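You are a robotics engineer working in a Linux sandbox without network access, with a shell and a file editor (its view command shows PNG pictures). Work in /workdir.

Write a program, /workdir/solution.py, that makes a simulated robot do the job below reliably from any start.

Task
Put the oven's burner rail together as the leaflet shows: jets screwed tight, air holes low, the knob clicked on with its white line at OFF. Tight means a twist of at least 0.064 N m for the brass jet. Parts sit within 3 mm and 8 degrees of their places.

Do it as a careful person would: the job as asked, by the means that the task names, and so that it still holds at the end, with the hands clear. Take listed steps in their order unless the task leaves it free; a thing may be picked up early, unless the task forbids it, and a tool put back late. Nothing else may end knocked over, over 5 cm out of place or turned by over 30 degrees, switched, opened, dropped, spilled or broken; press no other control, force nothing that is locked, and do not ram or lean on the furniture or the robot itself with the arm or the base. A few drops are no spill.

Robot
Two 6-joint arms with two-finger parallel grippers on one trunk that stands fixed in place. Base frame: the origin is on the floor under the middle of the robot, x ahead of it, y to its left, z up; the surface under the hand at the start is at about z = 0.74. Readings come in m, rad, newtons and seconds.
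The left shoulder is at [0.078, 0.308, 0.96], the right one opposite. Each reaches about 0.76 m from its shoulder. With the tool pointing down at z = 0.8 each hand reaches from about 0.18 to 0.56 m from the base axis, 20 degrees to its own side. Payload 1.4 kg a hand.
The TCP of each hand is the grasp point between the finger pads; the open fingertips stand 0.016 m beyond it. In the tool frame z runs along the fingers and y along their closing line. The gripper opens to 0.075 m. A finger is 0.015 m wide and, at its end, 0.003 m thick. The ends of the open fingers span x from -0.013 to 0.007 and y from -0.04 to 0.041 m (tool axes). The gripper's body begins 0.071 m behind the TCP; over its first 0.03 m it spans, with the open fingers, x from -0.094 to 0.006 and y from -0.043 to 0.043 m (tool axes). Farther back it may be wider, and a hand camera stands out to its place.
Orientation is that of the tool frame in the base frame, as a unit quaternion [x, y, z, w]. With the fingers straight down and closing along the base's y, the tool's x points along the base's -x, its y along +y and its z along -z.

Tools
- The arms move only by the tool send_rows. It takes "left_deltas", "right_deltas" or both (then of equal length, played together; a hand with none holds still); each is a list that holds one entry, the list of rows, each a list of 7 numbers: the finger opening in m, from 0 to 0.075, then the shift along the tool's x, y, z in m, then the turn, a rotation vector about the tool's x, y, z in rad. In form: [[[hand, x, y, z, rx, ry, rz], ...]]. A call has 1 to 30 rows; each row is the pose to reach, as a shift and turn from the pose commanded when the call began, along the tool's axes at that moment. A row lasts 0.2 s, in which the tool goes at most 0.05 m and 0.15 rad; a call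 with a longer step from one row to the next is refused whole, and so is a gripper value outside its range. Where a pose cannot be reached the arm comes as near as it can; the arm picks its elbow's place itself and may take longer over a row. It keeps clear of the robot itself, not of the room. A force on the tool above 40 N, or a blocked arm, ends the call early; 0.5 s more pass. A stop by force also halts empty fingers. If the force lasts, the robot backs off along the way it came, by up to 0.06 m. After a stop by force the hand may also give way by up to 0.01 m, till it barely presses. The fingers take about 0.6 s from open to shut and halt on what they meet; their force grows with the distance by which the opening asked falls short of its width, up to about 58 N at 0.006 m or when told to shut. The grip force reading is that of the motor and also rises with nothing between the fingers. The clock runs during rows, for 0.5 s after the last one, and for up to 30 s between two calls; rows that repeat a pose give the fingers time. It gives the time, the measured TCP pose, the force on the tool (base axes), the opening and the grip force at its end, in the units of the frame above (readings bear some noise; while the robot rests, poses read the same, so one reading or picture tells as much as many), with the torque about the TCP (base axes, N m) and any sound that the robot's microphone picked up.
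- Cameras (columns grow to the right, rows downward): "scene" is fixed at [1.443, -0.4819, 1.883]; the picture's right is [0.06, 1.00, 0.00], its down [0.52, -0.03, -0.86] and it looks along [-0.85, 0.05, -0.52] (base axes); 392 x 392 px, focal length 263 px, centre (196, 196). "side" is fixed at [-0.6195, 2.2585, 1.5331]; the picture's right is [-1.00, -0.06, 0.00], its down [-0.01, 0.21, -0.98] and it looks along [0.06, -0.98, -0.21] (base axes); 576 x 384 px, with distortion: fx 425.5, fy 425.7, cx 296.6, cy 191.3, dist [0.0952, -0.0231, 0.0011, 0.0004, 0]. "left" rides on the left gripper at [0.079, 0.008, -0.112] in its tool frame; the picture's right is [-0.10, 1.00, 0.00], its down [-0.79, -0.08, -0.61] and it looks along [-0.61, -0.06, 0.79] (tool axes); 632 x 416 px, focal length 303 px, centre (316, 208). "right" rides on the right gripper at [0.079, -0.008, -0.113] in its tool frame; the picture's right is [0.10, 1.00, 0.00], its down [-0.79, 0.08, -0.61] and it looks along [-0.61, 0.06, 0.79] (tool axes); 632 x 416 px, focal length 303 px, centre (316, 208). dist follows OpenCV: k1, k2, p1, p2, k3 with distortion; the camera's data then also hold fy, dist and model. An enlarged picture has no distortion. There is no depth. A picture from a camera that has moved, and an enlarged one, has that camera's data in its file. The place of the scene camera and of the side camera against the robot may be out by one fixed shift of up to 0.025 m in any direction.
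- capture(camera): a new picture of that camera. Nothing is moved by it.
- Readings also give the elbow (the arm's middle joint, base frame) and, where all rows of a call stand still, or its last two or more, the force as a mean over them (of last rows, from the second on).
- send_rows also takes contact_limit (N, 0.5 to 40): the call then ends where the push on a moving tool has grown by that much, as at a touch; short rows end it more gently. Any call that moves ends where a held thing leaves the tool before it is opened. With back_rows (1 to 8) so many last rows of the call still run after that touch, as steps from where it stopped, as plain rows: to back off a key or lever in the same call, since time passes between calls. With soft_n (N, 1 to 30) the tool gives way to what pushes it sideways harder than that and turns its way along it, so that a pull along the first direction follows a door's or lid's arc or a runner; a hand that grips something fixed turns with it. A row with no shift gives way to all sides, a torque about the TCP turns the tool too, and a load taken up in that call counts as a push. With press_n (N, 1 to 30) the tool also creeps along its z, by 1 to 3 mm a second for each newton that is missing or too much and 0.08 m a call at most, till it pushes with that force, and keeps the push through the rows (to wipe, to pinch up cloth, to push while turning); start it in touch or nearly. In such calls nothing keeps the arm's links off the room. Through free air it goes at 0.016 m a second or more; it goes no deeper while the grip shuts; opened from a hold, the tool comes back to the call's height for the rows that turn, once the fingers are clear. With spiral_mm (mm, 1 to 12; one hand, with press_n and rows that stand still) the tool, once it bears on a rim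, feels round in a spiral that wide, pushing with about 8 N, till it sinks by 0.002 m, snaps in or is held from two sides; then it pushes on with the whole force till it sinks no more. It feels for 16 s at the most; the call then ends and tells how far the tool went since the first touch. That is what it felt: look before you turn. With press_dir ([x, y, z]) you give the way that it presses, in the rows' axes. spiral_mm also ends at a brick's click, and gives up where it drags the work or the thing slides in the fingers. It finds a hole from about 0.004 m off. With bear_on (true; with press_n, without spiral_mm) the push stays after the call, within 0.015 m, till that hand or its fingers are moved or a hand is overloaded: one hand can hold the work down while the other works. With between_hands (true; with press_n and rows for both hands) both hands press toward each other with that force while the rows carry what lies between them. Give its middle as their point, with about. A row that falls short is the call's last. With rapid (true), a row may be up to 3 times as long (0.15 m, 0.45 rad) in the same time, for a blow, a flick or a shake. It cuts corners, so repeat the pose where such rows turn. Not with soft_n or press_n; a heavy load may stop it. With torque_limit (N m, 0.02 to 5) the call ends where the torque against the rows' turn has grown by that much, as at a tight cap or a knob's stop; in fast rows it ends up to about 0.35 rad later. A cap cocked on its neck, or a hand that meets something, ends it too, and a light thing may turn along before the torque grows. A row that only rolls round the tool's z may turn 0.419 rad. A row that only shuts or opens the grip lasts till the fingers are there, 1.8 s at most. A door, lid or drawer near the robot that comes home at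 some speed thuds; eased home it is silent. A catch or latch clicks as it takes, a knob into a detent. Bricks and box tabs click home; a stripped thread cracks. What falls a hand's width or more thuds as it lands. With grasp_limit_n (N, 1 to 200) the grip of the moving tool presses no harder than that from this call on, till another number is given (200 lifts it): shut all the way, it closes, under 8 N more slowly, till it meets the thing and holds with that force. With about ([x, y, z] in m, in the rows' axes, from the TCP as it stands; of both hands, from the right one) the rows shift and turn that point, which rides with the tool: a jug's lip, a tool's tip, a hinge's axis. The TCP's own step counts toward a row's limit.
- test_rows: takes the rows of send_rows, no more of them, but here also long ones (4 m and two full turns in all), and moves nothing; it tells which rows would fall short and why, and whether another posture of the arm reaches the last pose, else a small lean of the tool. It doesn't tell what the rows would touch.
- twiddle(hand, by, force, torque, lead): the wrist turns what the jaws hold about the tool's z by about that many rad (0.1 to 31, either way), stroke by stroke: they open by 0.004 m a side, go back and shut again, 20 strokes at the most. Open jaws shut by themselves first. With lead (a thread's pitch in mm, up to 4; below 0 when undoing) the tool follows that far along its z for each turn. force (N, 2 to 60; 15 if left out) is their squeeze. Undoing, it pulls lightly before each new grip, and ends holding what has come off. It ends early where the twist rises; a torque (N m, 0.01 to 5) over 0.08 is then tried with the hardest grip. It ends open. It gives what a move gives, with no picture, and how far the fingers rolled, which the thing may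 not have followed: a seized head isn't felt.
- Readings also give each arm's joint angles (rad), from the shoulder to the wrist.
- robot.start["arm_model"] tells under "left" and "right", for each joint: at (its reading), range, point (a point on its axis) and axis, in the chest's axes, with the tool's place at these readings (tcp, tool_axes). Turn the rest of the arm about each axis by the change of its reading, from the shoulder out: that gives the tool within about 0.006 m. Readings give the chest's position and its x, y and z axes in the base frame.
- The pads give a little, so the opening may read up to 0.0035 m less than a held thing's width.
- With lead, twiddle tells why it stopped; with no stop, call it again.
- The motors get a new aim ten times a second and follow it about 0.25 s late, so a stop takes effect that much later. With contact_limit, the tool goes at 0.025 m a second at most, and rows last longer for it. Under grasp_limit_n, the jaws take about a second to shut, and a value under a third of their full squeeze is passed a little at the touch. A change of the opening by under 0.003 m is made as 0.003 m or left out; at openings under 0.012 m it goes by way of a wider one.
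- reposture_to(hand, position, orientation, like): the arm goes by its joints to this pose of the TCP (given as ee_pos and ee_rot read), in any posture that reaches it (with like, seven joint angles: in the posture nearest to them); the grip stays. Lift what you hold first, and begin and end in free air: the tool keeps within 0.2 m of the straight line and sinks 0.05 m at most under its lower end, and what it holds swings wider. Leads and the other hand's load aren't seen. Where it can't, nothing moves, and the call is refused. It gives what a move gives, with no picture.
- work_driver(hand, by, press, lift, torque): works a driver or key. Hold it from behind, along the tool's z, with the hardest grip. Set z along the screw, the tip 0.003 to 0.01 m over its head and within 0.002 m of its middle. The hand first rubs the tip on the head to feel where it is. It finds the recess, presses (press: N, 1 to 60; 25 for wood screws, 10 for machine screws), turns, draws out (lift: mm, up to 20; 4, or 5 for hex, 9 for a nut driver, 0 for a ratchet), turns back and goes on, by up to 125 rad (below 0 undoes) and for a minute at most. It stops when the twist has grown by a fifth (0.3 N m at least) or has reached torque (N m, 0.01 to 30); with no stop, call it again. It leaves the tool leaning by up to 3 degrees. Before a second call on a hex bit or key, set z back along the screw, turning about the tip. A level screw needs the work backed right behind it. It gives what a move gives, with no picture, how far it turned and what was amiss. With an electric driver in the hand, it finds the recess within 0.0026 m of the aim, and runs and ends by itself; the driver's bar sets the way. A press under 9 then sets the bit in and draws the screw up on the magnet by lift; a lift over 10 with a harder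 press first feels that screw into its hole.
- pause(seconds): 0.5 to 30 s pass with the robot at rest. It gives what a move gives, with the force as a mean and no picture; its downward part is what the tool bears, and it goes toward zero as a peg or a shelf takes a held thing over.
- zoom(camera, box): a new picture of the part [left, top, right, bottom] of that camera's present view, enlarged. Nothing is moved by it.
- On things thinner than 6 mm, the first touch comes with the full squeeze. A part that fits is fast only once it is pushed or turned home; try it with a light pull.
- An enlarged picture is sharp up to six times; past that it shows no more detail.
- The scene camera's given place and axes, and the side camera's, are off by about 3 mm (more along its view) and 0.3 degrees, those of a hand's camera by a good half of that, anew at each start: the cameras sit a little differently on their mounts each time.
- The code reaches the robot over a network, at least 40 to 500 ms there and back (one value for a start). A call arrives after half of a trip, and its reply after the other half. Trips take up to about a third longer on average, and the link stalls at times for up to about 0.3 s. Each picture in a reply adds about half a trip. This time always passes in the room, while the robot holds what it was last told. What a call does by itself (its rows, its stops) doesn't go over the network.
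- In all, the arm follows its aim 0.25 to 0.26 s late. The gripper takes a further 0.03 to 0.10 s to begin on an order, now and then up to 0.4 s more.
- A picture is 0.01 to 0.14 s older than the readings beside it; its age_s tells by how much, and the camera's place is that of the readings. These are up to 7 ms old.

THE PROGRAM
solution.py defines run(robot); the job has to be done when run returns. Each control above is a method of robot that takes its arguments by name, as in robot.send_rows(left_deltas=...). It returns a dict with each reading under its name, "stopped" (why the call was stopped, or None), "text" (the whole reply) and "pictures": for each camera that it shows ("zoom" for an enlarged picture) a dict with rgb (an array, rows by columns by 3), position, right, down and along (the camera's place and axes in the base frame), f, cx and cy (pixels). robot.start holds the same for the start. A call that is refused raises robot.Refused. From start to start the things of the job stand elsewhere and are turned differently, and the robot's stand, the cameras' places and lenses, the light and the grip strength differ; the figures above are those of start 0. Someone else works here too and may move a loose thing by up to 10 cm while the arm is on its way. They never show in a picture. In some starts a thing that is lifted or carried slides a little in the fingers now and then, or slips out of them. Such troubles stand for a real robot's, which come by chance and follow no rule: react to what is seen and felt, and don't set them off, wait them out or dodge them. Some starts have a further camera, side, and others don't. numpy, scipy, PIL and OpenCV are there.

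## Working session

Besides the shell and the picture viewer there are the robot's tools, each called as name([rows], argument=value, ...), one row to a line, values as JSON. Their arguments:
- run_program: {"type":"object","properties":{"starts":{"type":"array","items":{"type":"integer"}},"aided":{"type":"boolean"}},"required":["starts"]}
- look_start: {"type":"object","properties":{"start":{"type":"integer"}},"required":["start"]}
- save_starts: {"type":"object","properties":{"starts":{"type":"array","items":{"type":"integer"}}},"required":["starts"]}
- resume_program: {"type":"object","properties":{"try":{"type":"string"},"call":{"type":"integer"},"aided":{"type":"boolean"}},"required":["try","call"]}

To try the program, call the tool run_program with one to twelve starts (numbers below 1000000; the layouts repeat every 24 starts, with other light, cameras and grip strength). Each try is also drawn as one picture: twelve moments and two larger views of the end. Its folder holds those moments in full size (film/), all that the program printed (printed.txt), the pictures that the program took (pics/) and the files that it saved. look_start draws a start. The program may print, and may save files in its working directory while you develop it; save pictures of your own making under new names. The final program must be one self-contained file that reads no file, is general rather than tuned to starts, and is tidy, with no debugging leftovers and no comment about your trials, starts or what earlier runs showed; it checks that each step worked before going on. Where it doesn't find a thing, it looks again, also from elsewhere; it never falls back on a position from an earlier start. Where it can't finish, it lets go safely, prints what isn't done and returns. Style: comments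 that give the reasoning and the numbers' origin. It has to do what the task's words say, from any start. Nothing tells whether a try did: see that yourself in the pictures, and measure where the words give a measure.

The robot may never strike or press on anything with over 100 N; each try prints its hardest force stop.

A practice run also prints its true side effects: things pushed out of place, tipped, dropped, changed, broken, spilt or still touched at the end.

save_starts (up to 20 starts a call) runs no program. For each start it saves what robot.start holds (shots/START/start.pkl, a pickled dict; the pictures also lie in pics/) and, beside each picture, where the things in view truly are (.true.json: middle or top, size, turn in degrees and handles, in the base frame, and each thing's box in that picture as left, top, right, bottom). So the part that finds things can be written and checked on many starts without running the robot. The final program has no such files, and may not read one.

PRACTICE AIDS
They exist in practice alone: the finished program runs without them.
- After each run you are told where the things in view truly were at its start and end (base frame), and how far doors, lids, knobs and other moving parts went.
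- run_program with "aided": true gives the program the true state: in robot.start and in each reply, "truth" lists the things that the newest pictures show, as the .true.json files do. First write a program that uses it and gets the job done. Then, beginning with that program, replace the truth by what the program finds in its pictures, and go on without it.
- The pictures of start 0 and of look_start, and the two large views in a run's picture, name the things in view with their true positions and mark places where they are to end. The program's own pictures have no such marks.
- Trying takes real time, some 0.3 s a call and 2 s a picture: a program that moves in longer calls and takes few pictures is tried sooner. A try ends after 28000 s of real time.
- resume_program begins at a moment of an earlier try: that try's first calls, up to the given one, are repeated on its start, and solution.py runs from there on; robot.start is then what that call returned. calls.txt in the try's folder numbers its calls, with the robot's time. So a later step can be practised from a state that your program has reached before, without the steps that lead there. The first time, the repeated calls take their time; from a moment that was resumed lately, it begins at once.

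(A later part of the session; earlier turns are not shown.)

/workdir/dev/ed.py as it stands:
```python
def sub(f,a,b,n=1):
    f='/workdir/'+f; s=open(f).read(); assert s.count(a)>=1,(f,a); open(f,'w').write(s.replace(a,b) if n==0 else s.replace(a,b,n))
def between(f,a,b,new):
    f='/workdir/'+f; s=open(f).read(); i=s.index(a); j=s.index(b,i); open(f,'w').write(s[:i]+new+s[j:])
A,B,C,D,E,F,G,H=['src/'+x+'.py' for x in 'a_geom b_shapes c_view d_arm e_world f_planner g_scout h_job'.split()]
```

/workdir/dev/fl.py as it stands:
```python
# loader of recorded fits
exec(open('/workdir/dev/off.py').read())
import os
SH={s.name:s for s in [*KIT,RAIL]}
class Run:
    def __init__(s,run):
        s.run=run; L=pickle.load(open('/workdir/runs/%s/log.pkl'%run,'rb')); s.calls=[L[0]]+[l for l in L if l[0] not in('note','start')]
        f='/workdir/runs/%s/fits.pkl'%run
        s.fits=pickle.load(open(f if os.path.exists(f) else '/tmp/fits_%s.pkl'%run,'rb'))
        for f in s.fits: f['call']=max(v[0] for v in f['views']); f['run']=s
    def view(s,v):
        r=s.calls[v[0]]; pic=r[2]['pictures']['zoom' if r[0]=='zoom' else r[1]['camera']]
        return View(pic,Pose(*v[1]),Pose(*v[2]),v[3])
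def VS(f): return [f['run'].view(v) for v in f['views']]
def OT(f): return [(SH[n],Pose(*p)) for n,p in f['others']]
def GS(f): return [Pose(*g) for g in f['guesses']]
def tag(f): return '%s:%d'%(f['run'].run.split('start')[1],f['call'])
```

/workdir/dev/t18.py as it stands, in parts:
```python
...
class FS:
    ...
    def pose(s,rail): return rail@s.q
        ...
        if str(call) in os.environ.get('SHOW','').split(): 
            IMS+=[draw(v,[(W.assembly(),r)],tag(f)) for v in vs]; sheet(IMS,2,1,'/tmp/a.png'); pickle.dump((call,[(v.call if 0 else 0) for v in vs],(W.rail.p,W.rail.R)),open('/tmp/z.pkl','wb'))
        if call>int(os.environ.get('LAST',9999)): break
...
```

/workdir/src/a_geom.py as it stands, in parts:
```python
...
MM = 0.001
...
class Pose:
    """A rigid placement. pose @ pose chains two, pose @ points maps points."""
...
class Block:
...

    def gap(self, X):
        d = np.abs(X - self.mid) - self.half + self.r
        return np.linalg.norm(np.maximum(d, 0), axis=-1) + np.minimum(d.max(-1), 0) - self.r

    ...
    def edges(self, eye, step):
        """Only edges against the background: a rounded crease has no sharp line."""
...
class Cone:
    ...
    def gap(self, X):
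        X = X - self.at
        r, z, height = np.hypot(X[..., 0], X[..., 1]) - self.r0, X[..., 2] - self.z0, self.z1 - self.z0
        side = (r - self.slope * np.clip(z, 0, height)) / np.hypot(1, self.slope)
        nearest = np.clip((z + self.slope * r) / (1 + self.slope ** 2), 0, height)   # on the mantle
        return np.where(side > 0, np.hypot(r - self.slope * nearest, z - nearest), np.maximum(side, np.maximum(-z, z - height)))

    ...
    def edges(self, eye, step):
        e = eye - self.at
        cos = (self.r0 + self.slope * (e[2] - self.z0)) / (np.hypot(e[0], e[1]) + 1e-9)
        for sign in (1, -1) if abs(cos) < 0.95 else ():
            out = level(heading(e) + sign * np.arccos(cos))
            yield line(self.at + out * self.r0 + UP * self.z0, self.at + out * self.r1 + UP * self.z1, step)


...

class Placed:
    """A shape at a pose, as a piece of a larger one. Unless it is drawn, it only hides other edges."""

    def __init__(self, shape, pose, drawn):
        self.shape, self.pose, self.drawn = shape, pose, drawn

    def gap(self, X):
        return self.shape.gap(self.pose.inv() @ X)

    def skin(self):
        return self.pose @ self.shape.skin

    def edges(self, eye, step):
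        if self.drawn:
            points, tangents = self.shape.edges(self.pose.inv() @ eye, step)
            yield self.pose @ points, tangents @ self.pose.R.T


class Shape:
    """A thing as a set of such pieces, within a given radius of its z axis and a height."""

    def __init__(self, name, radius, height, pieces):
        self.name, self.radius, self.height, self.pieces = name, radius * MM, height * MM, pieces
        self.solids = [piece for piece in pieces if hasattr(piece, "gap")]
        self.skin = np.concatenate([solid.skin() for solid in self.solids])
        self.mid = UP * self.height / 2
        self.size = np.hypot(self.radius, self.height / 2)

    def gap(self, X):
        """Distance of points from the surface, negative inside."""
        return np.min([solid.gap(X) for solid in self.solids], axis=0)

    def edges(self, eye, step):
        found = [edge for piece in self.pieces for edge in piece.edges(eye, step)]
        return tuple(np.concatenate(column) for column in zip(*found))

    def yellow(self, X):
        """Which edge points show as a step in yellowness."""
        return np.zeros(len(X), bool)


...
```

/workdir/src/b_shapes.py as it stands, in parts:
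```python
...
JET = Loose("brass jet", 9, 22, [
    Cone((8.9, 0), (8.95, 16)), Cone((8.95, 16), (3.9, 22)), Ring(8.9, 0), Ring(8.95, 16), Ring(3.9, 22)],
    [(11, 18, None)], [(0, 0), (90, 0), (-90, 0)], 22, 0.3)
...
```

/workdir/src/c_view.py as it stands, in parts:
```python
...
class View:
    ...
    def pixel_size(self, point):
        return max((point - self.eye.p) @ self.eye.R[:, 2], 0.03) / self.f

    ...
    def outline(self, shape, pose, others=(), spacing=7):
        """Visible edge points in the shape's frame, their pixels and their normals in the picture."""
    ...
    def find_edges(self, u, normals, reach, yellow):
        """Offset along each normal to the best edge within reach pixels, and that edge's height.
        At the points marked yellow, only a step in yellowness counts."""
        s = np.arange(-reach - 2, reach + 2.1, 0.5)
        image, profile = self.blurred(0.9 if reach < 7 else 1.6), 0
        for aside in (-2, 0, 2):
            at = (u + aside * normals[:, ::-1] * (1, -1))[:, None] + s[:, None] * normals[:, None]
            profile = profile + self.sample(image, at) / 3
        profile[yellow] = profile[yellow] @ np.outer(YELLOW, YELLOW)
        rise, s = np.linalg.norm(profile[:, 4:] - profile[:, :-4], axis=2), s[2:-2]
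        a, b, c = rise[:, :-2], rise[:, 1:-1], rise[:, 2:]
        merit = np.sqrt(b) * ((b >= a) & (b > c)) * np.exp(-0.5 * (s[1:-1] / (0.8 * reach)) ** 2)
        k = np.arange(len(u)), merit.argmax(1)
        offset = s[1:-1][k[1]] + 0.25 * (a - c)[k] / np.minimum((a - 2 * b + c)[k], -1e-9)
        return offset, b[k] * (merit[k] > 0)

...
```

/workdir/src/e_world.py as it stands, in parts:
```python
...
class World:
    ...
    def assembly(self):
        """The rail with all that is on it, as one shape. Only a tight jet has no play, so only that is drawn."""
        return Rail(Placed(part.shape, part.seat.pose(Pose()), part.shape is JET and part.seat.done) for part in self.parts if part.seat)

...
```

```bash
cd /workdir; export OMP_NUM_THREADS=1; python3 - <<'EOF'
exec(open('/workdir/dev/ed.py').read())
between(C,"        profile[yellow] =","        k = np.arange",'''        steps, s = profile[:, 4:] - profile[:, :-4], s[2:-2]
        rise = np.linalg.norm(steps, axis=2)
        a, b, c = rise[:, :-2], rise[:, 1:-1], rise[:, 2:]
        height = np.where(yellow[:, None], np.abs(steps[:, 1:-1] @ YELLOW), b)
        merit = np.sqrt(height) * ((b >= a) & (b > c)) * np.exp(-0.5 * (s[1:-1] / (0.8 * reach)) ** 2)
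''')
sub(C,"return offset, b[k] * (merit[k] > 0)","return offset, height[k] * (merit[k] > 0)")
sub(C,"At the points marked yellow, only a step in yellowness counts.","At the points marked yellow, only the step in yellowness counts as height.")
EOF
(python3 dev/t18.py 031_start55 > /tmp/o1.txt 2>&1 & python3 dev/t18.py 031_start65 031_start50 > /tmp/o2.txt 2>&1; wait); cat /tmp/o1.txt /tmp/o2.txt | cut -c1-200 | grep -v '^55:[5-7].. 1 t'
```

```text
55:66 2 t34 new 0.69 old 0.77 old-new [-0.  -0.1 -1.1] pred-new [1.  0.8 0.4]
55:69 2 t35 new 0.72 old 0.74 old-new [ 0.7  1.6 -1.6] pred-new [-2.5 -0.5  0.7]
55:75 2 t36 new 0.77 old 0.81 old-new [ 0.6 -0.4 -1.6] pred-new [-1.3  0.4  1.2]
55:154 2 t36 new 0.75 old 0.86 old-new [-0.1  0.  -0.1] pred-new [-0.4  0.4  0.7]
55:196 2 t32 new 0.73 old 0.87 old-new [ 0.   0.2 -0.2] pred-new [ 1.2 -0.1  1. ]
55:268 2 t35 new 0.71 old 0.90 old-new [-0.  -0.1 -0. ] pred-new [1.4 0.4 1. ]
55:326 2 t33 new 0.79 old 0.93 old-new [ 0.4  0.2 -1.3] pred-new [1.9 0.6 0.4]
55:332 2 t40 new 0.84 old 0.56 old-new [  1.6   4.3 -11.1] pred-new [-1.   1.3  0. ]
55:335 2 t30 new 0.75 old 0.89 old-new [ 0.3  0.1 -0.9] pred-new [0.8 1.3 0.1]
55:342 2 t40 new 0.84 old 0.55 old-new [  1.7   4.5 -11.5] pred-new [-1.   1.5  0.4]
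55:345 2 t30 new 0.75 old 0.90 old-new [ 0.3  0.1 -0.9] pred-new [0.8 1.1 0.5]
55:352 2 t40 new 0.84 old 0.63 old-new [ 1.3  2.3 -7.3] pred-new [-1.6  1.5  0.2]
55:355 2 t30 new 0.75 old 0.89 old-new [ 0.3  0.1 -0.8] pred-new [1.  0.7 0.5]
55:362 2 t40 new 0.80 old 0.65 old-new [ 1.1  1.9 -6. ] pred-new [-1.8  1.4  0.3]
55:365 2 t30 new 0.75 old 0.90 old-new [ 0.3  0.1 -0.8] pred-new [0.8 0.7 0.5]
55:372 2 t40 new 0.84 old 0.66 old-new [ 1.2  2.8 -7.6] pred-new [-1.   1.  -0.2]
55:375 2 t31 new 0.77 old 0.90 old-new [ 0.4  0.3 -1.3] pred-new [0.9 0.8 0.3]
55:451 2 t40 new 0.76 old 0.90 old-new [-0.   0.   0.1] pred-new [1.5 0.1 0.5]
55:462 2 t45 new 0.74 old 0.83 old-new [ 0.1  0.  -1.5] pred-new [ 1.  -0.7 -0.9]
55:465 2 t47 new 0.79 old 0.65 old-new [-3.7 -8.3 -2.3] pred-new [ 1.5 -0.9 -1.1]
55:469 2 t46 new 0.74 old 0.97 old-new [ 0.4 -0.4 -1.5] pred-new [0.4 0.6 0.4]
55:506 2 t45 new 0.81 old 0.89 old-new [ 0.   0.2 -1.2] pred-new [ 1.2 -0.8 -0.5]
55:509 2 t46 new 0.68 old 0.89 old-new [ 0.2  0.  -1. ] pred-new [ 1.1 -1.   0.6]
55:518 2 t45 new 0.82 old 0.91 old-new [-0.1  0.3 -0.2] pred-new [ 1.5 -0.   2. ]
55:531 2 t45 new 0.76 old 0.90 old-new [-0.   0.5 -1.7] pred-new [ 1.7 -1.4  0.2]
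55:542 2 t44 new 0.80 old 0.88 old-new [ 0.  -0.1 -0.3] pred-new [0.4 0.5 0.6]
031_start55 129 sights 1.4 s each
65:61 2 t40 new 0.55 old 0.64 old-new [ 0.1  0.5 -0.7] pred-new [-2.6  0.1  5.9]
65:74 2 t40 new 0.72 old 0.81 old-new [ 0.5 -0.2 -1.4] pred-new [-1.4 -1.6 -1.7]
65:142 2 t40 new 0.69 old 0.85 old-new [ 0.   0.1 -0.3] pred-new [ 0.8 -0.6  1.5]
65:144 1 t35 new 0.59 old 0.57 old-new [-0.4 -1.5  2.1] pred-new [-1.9 -4.2  3.3]
65:170 2 t35 new 0.52 old 0.45 old-new [-1.6  0.9 -0.1] pred-new [-1.5  1.4 -0. ]
65:187 2 t44 new 0.58 old 0.66 old-new [ 1.  -1.3 -1.6] pred-new [ 0.4 -2.4 -3.2]
65:243 2 t46 new 0.71 old 0.85 old-new [-0.  -0.1  0. ] pred-new [ 2.2 -0.7  1.6]
65:255 1 t10 new 0.60 old 0.76 old-new [0.  0.1 0. ] pred-new [ 0.3 -0.5  0.7]
65:291 2 t44 new 0.79 old 0.88 old-new [-0.  -0.   0.1] pred-new [0.9 0.3 0.4]
65:298 2 t43 new 0.80 old 0.89 old-new [-0.2 -0.2  0.2] pred-new [-0.7  0.5 -0.1]
65:367 2 t45 new 0.63 old 0.77 old-new [ 0.  -0.  -0.1] pred-new [2.  0.5 2.4]
65:378 2 t39 new 0.68 old 0.83 old-new [ 0.7  1.7 -1.6] pred-new [ 0.7 -0.3  0.4]
65:381 2 t40 new 0.70 old 0.84 old-new [ 0.8  1.8 -1. ] pred-new [ 0.3 -1.   1.2]
65:391 2 t39 new 0.65 old 0.73 old-new [ 0.6  1.2 -1. ] pred-new [ 1.6 -0.3  0.8]
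65:393 1 t34 new 0.63 old 0.72 old-new [ 0.1 -0.1 -0.4] pred-new [-1.   0.6 -0.2]
65:403 2 t35 new 0.75 old 0.87 old-new [ 0.3  0.5 -0.8] pred-new [ 0.6 -0.3  0.3]
65:406 2 t35 new 0.75 old 0.87 old-new [ 0.3  0.5 -0.9] pred-new [ 0.2 -0.2  0.6]
65:413 2 t34 new 0.74 old 0.84 old-new [ 0.2  0.4 -0.4] pred-new [ 0.4 -0.3  0.9]
65:417 2 t35 new 0.76 old 0.85 old-new [ 0.4  0.9 -0.7] pred-new [1.9 0.6 1.2]
031_start65 55 sights 2.1 s each
50:291 1 t20 new 0.78 old 0.89 old-new [ 0.1 -0.1 -0.1] pred-new [-0.5  1.8  0.5]
50:349 1 t11 new 0.66 old 0.75 old-new [ 1.4  1.  -2. ] pred-new [-0.5 -3.3 -0.6]
031_start50 71 sights 1.4 s each
```

```bash
cd /workdir; export OMP_NUM_THREADS=1; cat >> dev/off.py <<'EOF'
def drawq(view,shape,pose,others=(),txt=''):
    """outline coloured by how well each point matches: green good, red off, blue no edge"""
    im=view.rgb[...,::-1].copy(); pts,u,n=view.outline(shape,pose,others); size=view.pixel_size(pose@shape.mid)
    off,h=view.find_edges(u,n,3,shape.yellow(pts)); err=np.hypot(0.4,0.12*MM/size)
    for p,o,hh in zip(u,off,h): cv2.circle(im,(int(p[0]*8),int(p[1]*8)),12,(255,0,0) if hh<0.07 else (0,255,0) if abs(o)<1.5*err else (0,0,255),-1,cv2.LINE_AA,3)
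    im=im[::-1,::-1].copy(); cv2.putText(im,txt,(3,14),0,.5,(255,255,0),1); return im
EOF
sed -i 's/IMS+=\[draw(v,\[(W.assembly(),r)\],tag(f)) for v in vs\]/IMS+=[drawq(v,W.assembly(),r,[(p.shape,p.pose) for p in W.loose()],tag(f)) for v in vs]/' dev/t18.py
SHOW="268 335" LAST=335 python3 dev/t18.py 031_start55 | cut -c1-150 | tail -1
```

```text
031_start55 36 sights 1.9 s each
```

View /tmp/a.png

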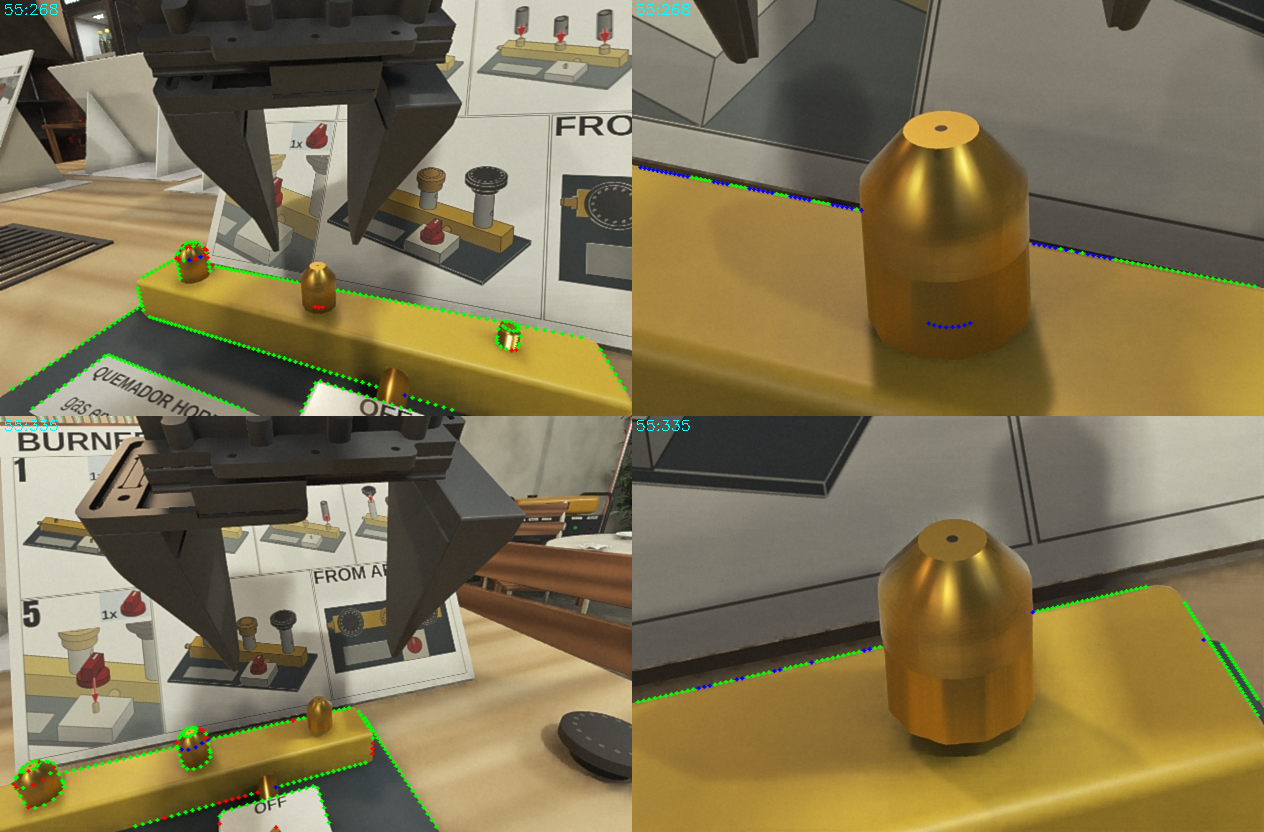

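```bash
cd /workdir; export OMP_NUM_THREADS=1; python3 - <<'EOF'
exec(open('/workdir/dev/ed.py').read())
sub(C,"np.abs(steps[:, 1:-1] @ YELLOW), b)","ndimage.maximum_filter1d(np.abs(steps[:, 1:-1] @ YELLOW), 7), b)")
EOF
(python3 dev/t18.py 031_start55 > /tmp/o1.txt 2>&1 & python3 dev/t18.py 031_start65 031_start50 > /tmp/o2.txt 2>&1; wait); cat /tmp/o1.txt /tmp/o2.txt | cut -c1-200 | grep -v '^55:[5-7].. 1 t'
```

```text
55:75 2 t36 new 0.79 old 0.81 old-new [ 0.6 -0.4 -1.6] pred-new [-1.4  0.4  1.1]
55:196 2 t32 new 0.79 old 0.87 old-new [ 0.1  0.2 -0.1] pred-new [ 1.2 -0.1  0.9]
55:268 2 t35 new 0.80 old 0.90 old-new [-0.  -0.1  0. ] pred-new [1.3 0.4 1. ]
55:326 2 t33 new 0.82 old 0.93 old-new [ 0.4  0.2 -1.3] pred-new [1.9 0.6 0.2]
55:332 2 t40 new 0.85 old 0.56 old-new [  1.6   4.3 -11.1] pred-new [-1.   1.3 -0. ]
55:335 2 t30 new 0.80 old 0.89 old-new [ 0.3  0.1 -0.9] pred-new [0.8 1.3 0.1]
55:342 2 t40 new 0.85 old 0.55 old-new [  1.7   4.5 -11.5] pred-new [-1.1  1.5  0.4]
55:345 2 t30 new 0.80 old 0.90 old-new [ 0.3  0.1 -0.9] pred-new [0.8 1.1 0.4]
55:352 2 t40 new 0.84 old 0.63 old-new [ 1.3  2.3 -7.3] pred-new [-1.6  1.5  0.2]
55:355 2 t30 new 0.80 old 0.89 old-new [ 0.3  0.1 -0.8] pred-new [1.  0.7 0.4]
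55:362 2 t40 new 0.81 old 0.65 old-new [ 1.2  1.8 -5.9] pred-new [-1.7  1.4  0.4]
55:365 2 t30 new 0.80 old 0.90 old-new [ 0.3  0.1 -0.8] pred-new [0.8 0.7 0.4]
55:372 2 t40 new 0.85 old 0.66 old-new [ 1.2  2.8 -7.6] pred-new [-1.   1.  -0.2]
55:375 2 t31 new 0.80 old 0.90 old-new [ 0.4  0.3 -1.3] pred-new [0.9 0.8 0.3]
55:451 2 t40 new 0.77 old 0.90 old-new [-0.   0.   0.1] pred-new [1.5 0.  0.5]
55:462 2 t45 new 0.75 old 0.83 old-new [ 0.1  0.  -1.5] pred-new [ 1.  -0.7 -0.9]
55:465 2 t47 new 0.80 old 0.65 old-new [-3.7 -8.3 -2.3] pred-new [ 1.5 -1.  -1.1]
55:469 2 t46 new 0.85 old 0.97 old-new [ 0.4 -0.4 -1.5] pred-new [0.4 0.5 0.4]
55:509 2 t46 new 0.76 old 0.89 old-new [ 0.2 -0.  -0.9] pred-new [ 1.2 -1.1  0.7]
55:531 2 t45 new 0.78 old 0.90 old-new [-0.   0.5 -1.7] pred-new [ 1.7 -1.5  0.2]
031_start55 129 sights 1.3 s each
65:142 2 t40 new 0.72 old 0.85 old-new [ 0.   0.1 -0.2] pred-new [ 0.8 -0.6  1.5]
65:144 1 t35 new 0.59 old 0.57 old-new [-0.4 -1.5  2.1] pred-new [-1.9 -4.2  3.3]
65:187 2 t44 new 0.60 old 0.66 old-new [ 1.  -1.3 -1.6] pred-new [ 0.3 -2.4 -3.3]
65:243 2 t46 new 0.72 old 0.85 old-new [-0.  -0.1  0. ] pred-new [ 2.2 -0.7  1.6]
65:255 1 t10 new 0.60 old 0.76 old-new [0.  0.1 0. ] pred-new [ 0.3 -0.5  0.7]
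65:291 2 t44 new 0.79 old 0.88 old-new [-0.  -0.   0.1] pred-new [0.8 0.4 0.3]
65:298 2 t43 new 0.80 old 0.89 old-new [-0.2 -0.2  0.2] pred-new [-0.8  0.6 -0.2]
65:311 2 t44 new 0.63 old 0.68 old-new [ 0.9 -1.6 -1.3] pred-new [-0.6 -1.5 -1.3]
65:367 2 t45 new 0.65 old 0.77 old-new [ 0.  -0.  -0.2] pred-new [1.9 0.6 2.4]
65:378 2 t39 new 0.69 old 0.83 old-new [ 0.7  1.7 -1.6] pred-new [ 0.7 -0.3  0.4]
65:381 2 t40 new 0.70 old 0.84 old-new [ 0.8  1.8 -1. ] pred-new [ 0.2 -1.   1.1]
65:391 2 t39 new 0.65 old 0.73 old-new [ 0.6  1.2 -1. ] pred-new [ 1.6 -0.3  0.8]
65:393 1 t34 new 0.63 old 0.72 old-new [ 0.1 -0.1 -0.3] pred-new [-1.1  0.6 -0.2]
65:403 2 t35 new 0.75 old 0.87 old-new [ 0.3  0.5 -0.8] pred-new [ 0.6 -0.3  0.3]
65:406 2 t35 new 0.75 old 0.87 old-new [ 0.3  0.5 -0.9] pred-new [ 0.1 -0.2  0.5]
65:413 2 t34 new 0.74 old 0.84 old-new [ 0.2  0.4 -0.4] pred-new [ 0.3 -0.3  0.9]
031_start65 55 sights 2.0 s each
50:291 1 t20 new 0.79 old 0.89 old-new [ 0.1 -0.1 -0.1] pred-new [-0.5  1.8  0.5]
50:349 1 t11 new 0.69 old 0.75 old-new [ 1.3  0.9 -1.8] pred-new [-0.5 -3.5 -0.4]
031_start50 71 sights 1.4 s each
```

```bash
cd /workdir; export OMP_NUM_THREADS=1; python3 - <<'EOF'
exec(open('/workdir/dev/ed.py').read())
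between(A,'class Placed:','    def gap(self, X):\n        return self.shape','''class Placed:
    """A shape at a pose, as a piece of a larger one. It only hides other edges."""

    def __init__(self, shape, pose):
        self.shape, self.pose = shape, pose

''')
between(A,"        if self.drawn:\n            points","\n\nclass Shape","        return ()\n")
sub(E,"Placed(part.shape, part.seat.pose(Pose()), part.shape is JET and part.seat.done)","Placed(part.shape, part.seat.pose(Pose()))")
sub(E,"The rail with all that is on it, as one shape. Only a tight jet has no play, so only that is drawn.","The rail with all that is on it, as one shape.")
EOF
sed -n '/^class Placed/,/^class Shape/p' src/a_geom.py
(python3 dev/t18.py 031_start55 > /tmp/o1.txt 2>&1 & python3 dev/t18.py 031_start65 031_start50 > /tmp/o2.txt 2>&1; wait); cat /tmp/o1.txt /tmp/o2.txt | cut -c1-200 | grep -v '^55:[5-7].. 1 t'
```

```text
class Placed:
    """A shape at a pose, as a piece of a larger one. It only hides other edges."""

    def __init__(self, shape, pose):
        self.shape, self.pose = shape, pose

    def gap(self, X):
        return self.shape.gap(self.pose.inv() @ X)

    def skin(self):
        return self.pose @ self.shape.skin

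    def edges(self, eye, step):
        return ()


class Shape:
55:75 2 t36 new 0.79 old 0.81 old-new [ 0.6 -0.4 -1.6] pred-new [-1.4  0.4  1.1]
55:332 2 t40 new 0.88 old 0.56 old-new [  1.7   4.4 -11.3] pred-new [-0.9  1.5 -0.3]
55:342 2 t40 new 0.88 old 0.55 old-new [  1.8   4.6 -11.8] pred-new [-1.1  1.8  0. ]
55:352 2 t40 new 0.86 old 0.63 old-new [ 1.3  2.4 -7.1] pred-new [-1.8  1.8  0.3]
55:362 2 t40 new 0.82 old 0.65 old-new [ 1.2  1.9 -5.9] pred-new [-2.1  1.7  0.3]
55:365 2 t30 new 0.76 old 0.90 old-new [-0.1 -0.1  0.6] pred-new [0.2 0.9 1.7]
55:372 2 t40 new 0.85 old 0.66 old-new [ 1.2  2.8 -7.5] pred-new [-1.5  1.3  0. ]
55:465 2 t47 new 0.82 old 0.65 old-new [-4.  -8.2 -1. ] pred-new [ 1.  -0.9 -0.1]
031_start55 129 sights 1.1 s each
65:142 2 t40 new 0.72 old 0.85 old-new [ 0.   0.1 -0.2] pred-new [ 0.8 -0.6  1.5]
65:144 1 t35 new 0.59 old 0.57 old-new [-0.4 -1.5  2.1] pred-new [-1.9 -4.2  3.3]
65:170 2 t35 new 0.52 old 0.45 old-new [-0.4  1.  -2.5] pred-new [-0.4  1.5 -2.4]
65:243 2 t46 new 0.74 old 0.85 old-new [-0.  0. -0.] pred-new [ 2.4 -0.7  1.5]
65:367 2 t45 new 0.68 old 0.77 old-new [-0.  0.  0.] pred-new [2.2 0.2 2.5]
031_start65 55 sights 1.7 s each
031_start50 71 sights 1.2 s each
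```

```bash
cd /workdir; export OMP_NUM_THREADS=1; SHOW="170 367" LAST=367 python3 dev/t18.py 031_start65 | cut -c1-150 | tail -1
```

```text
031_start65 47 sights 1.9 s each
```

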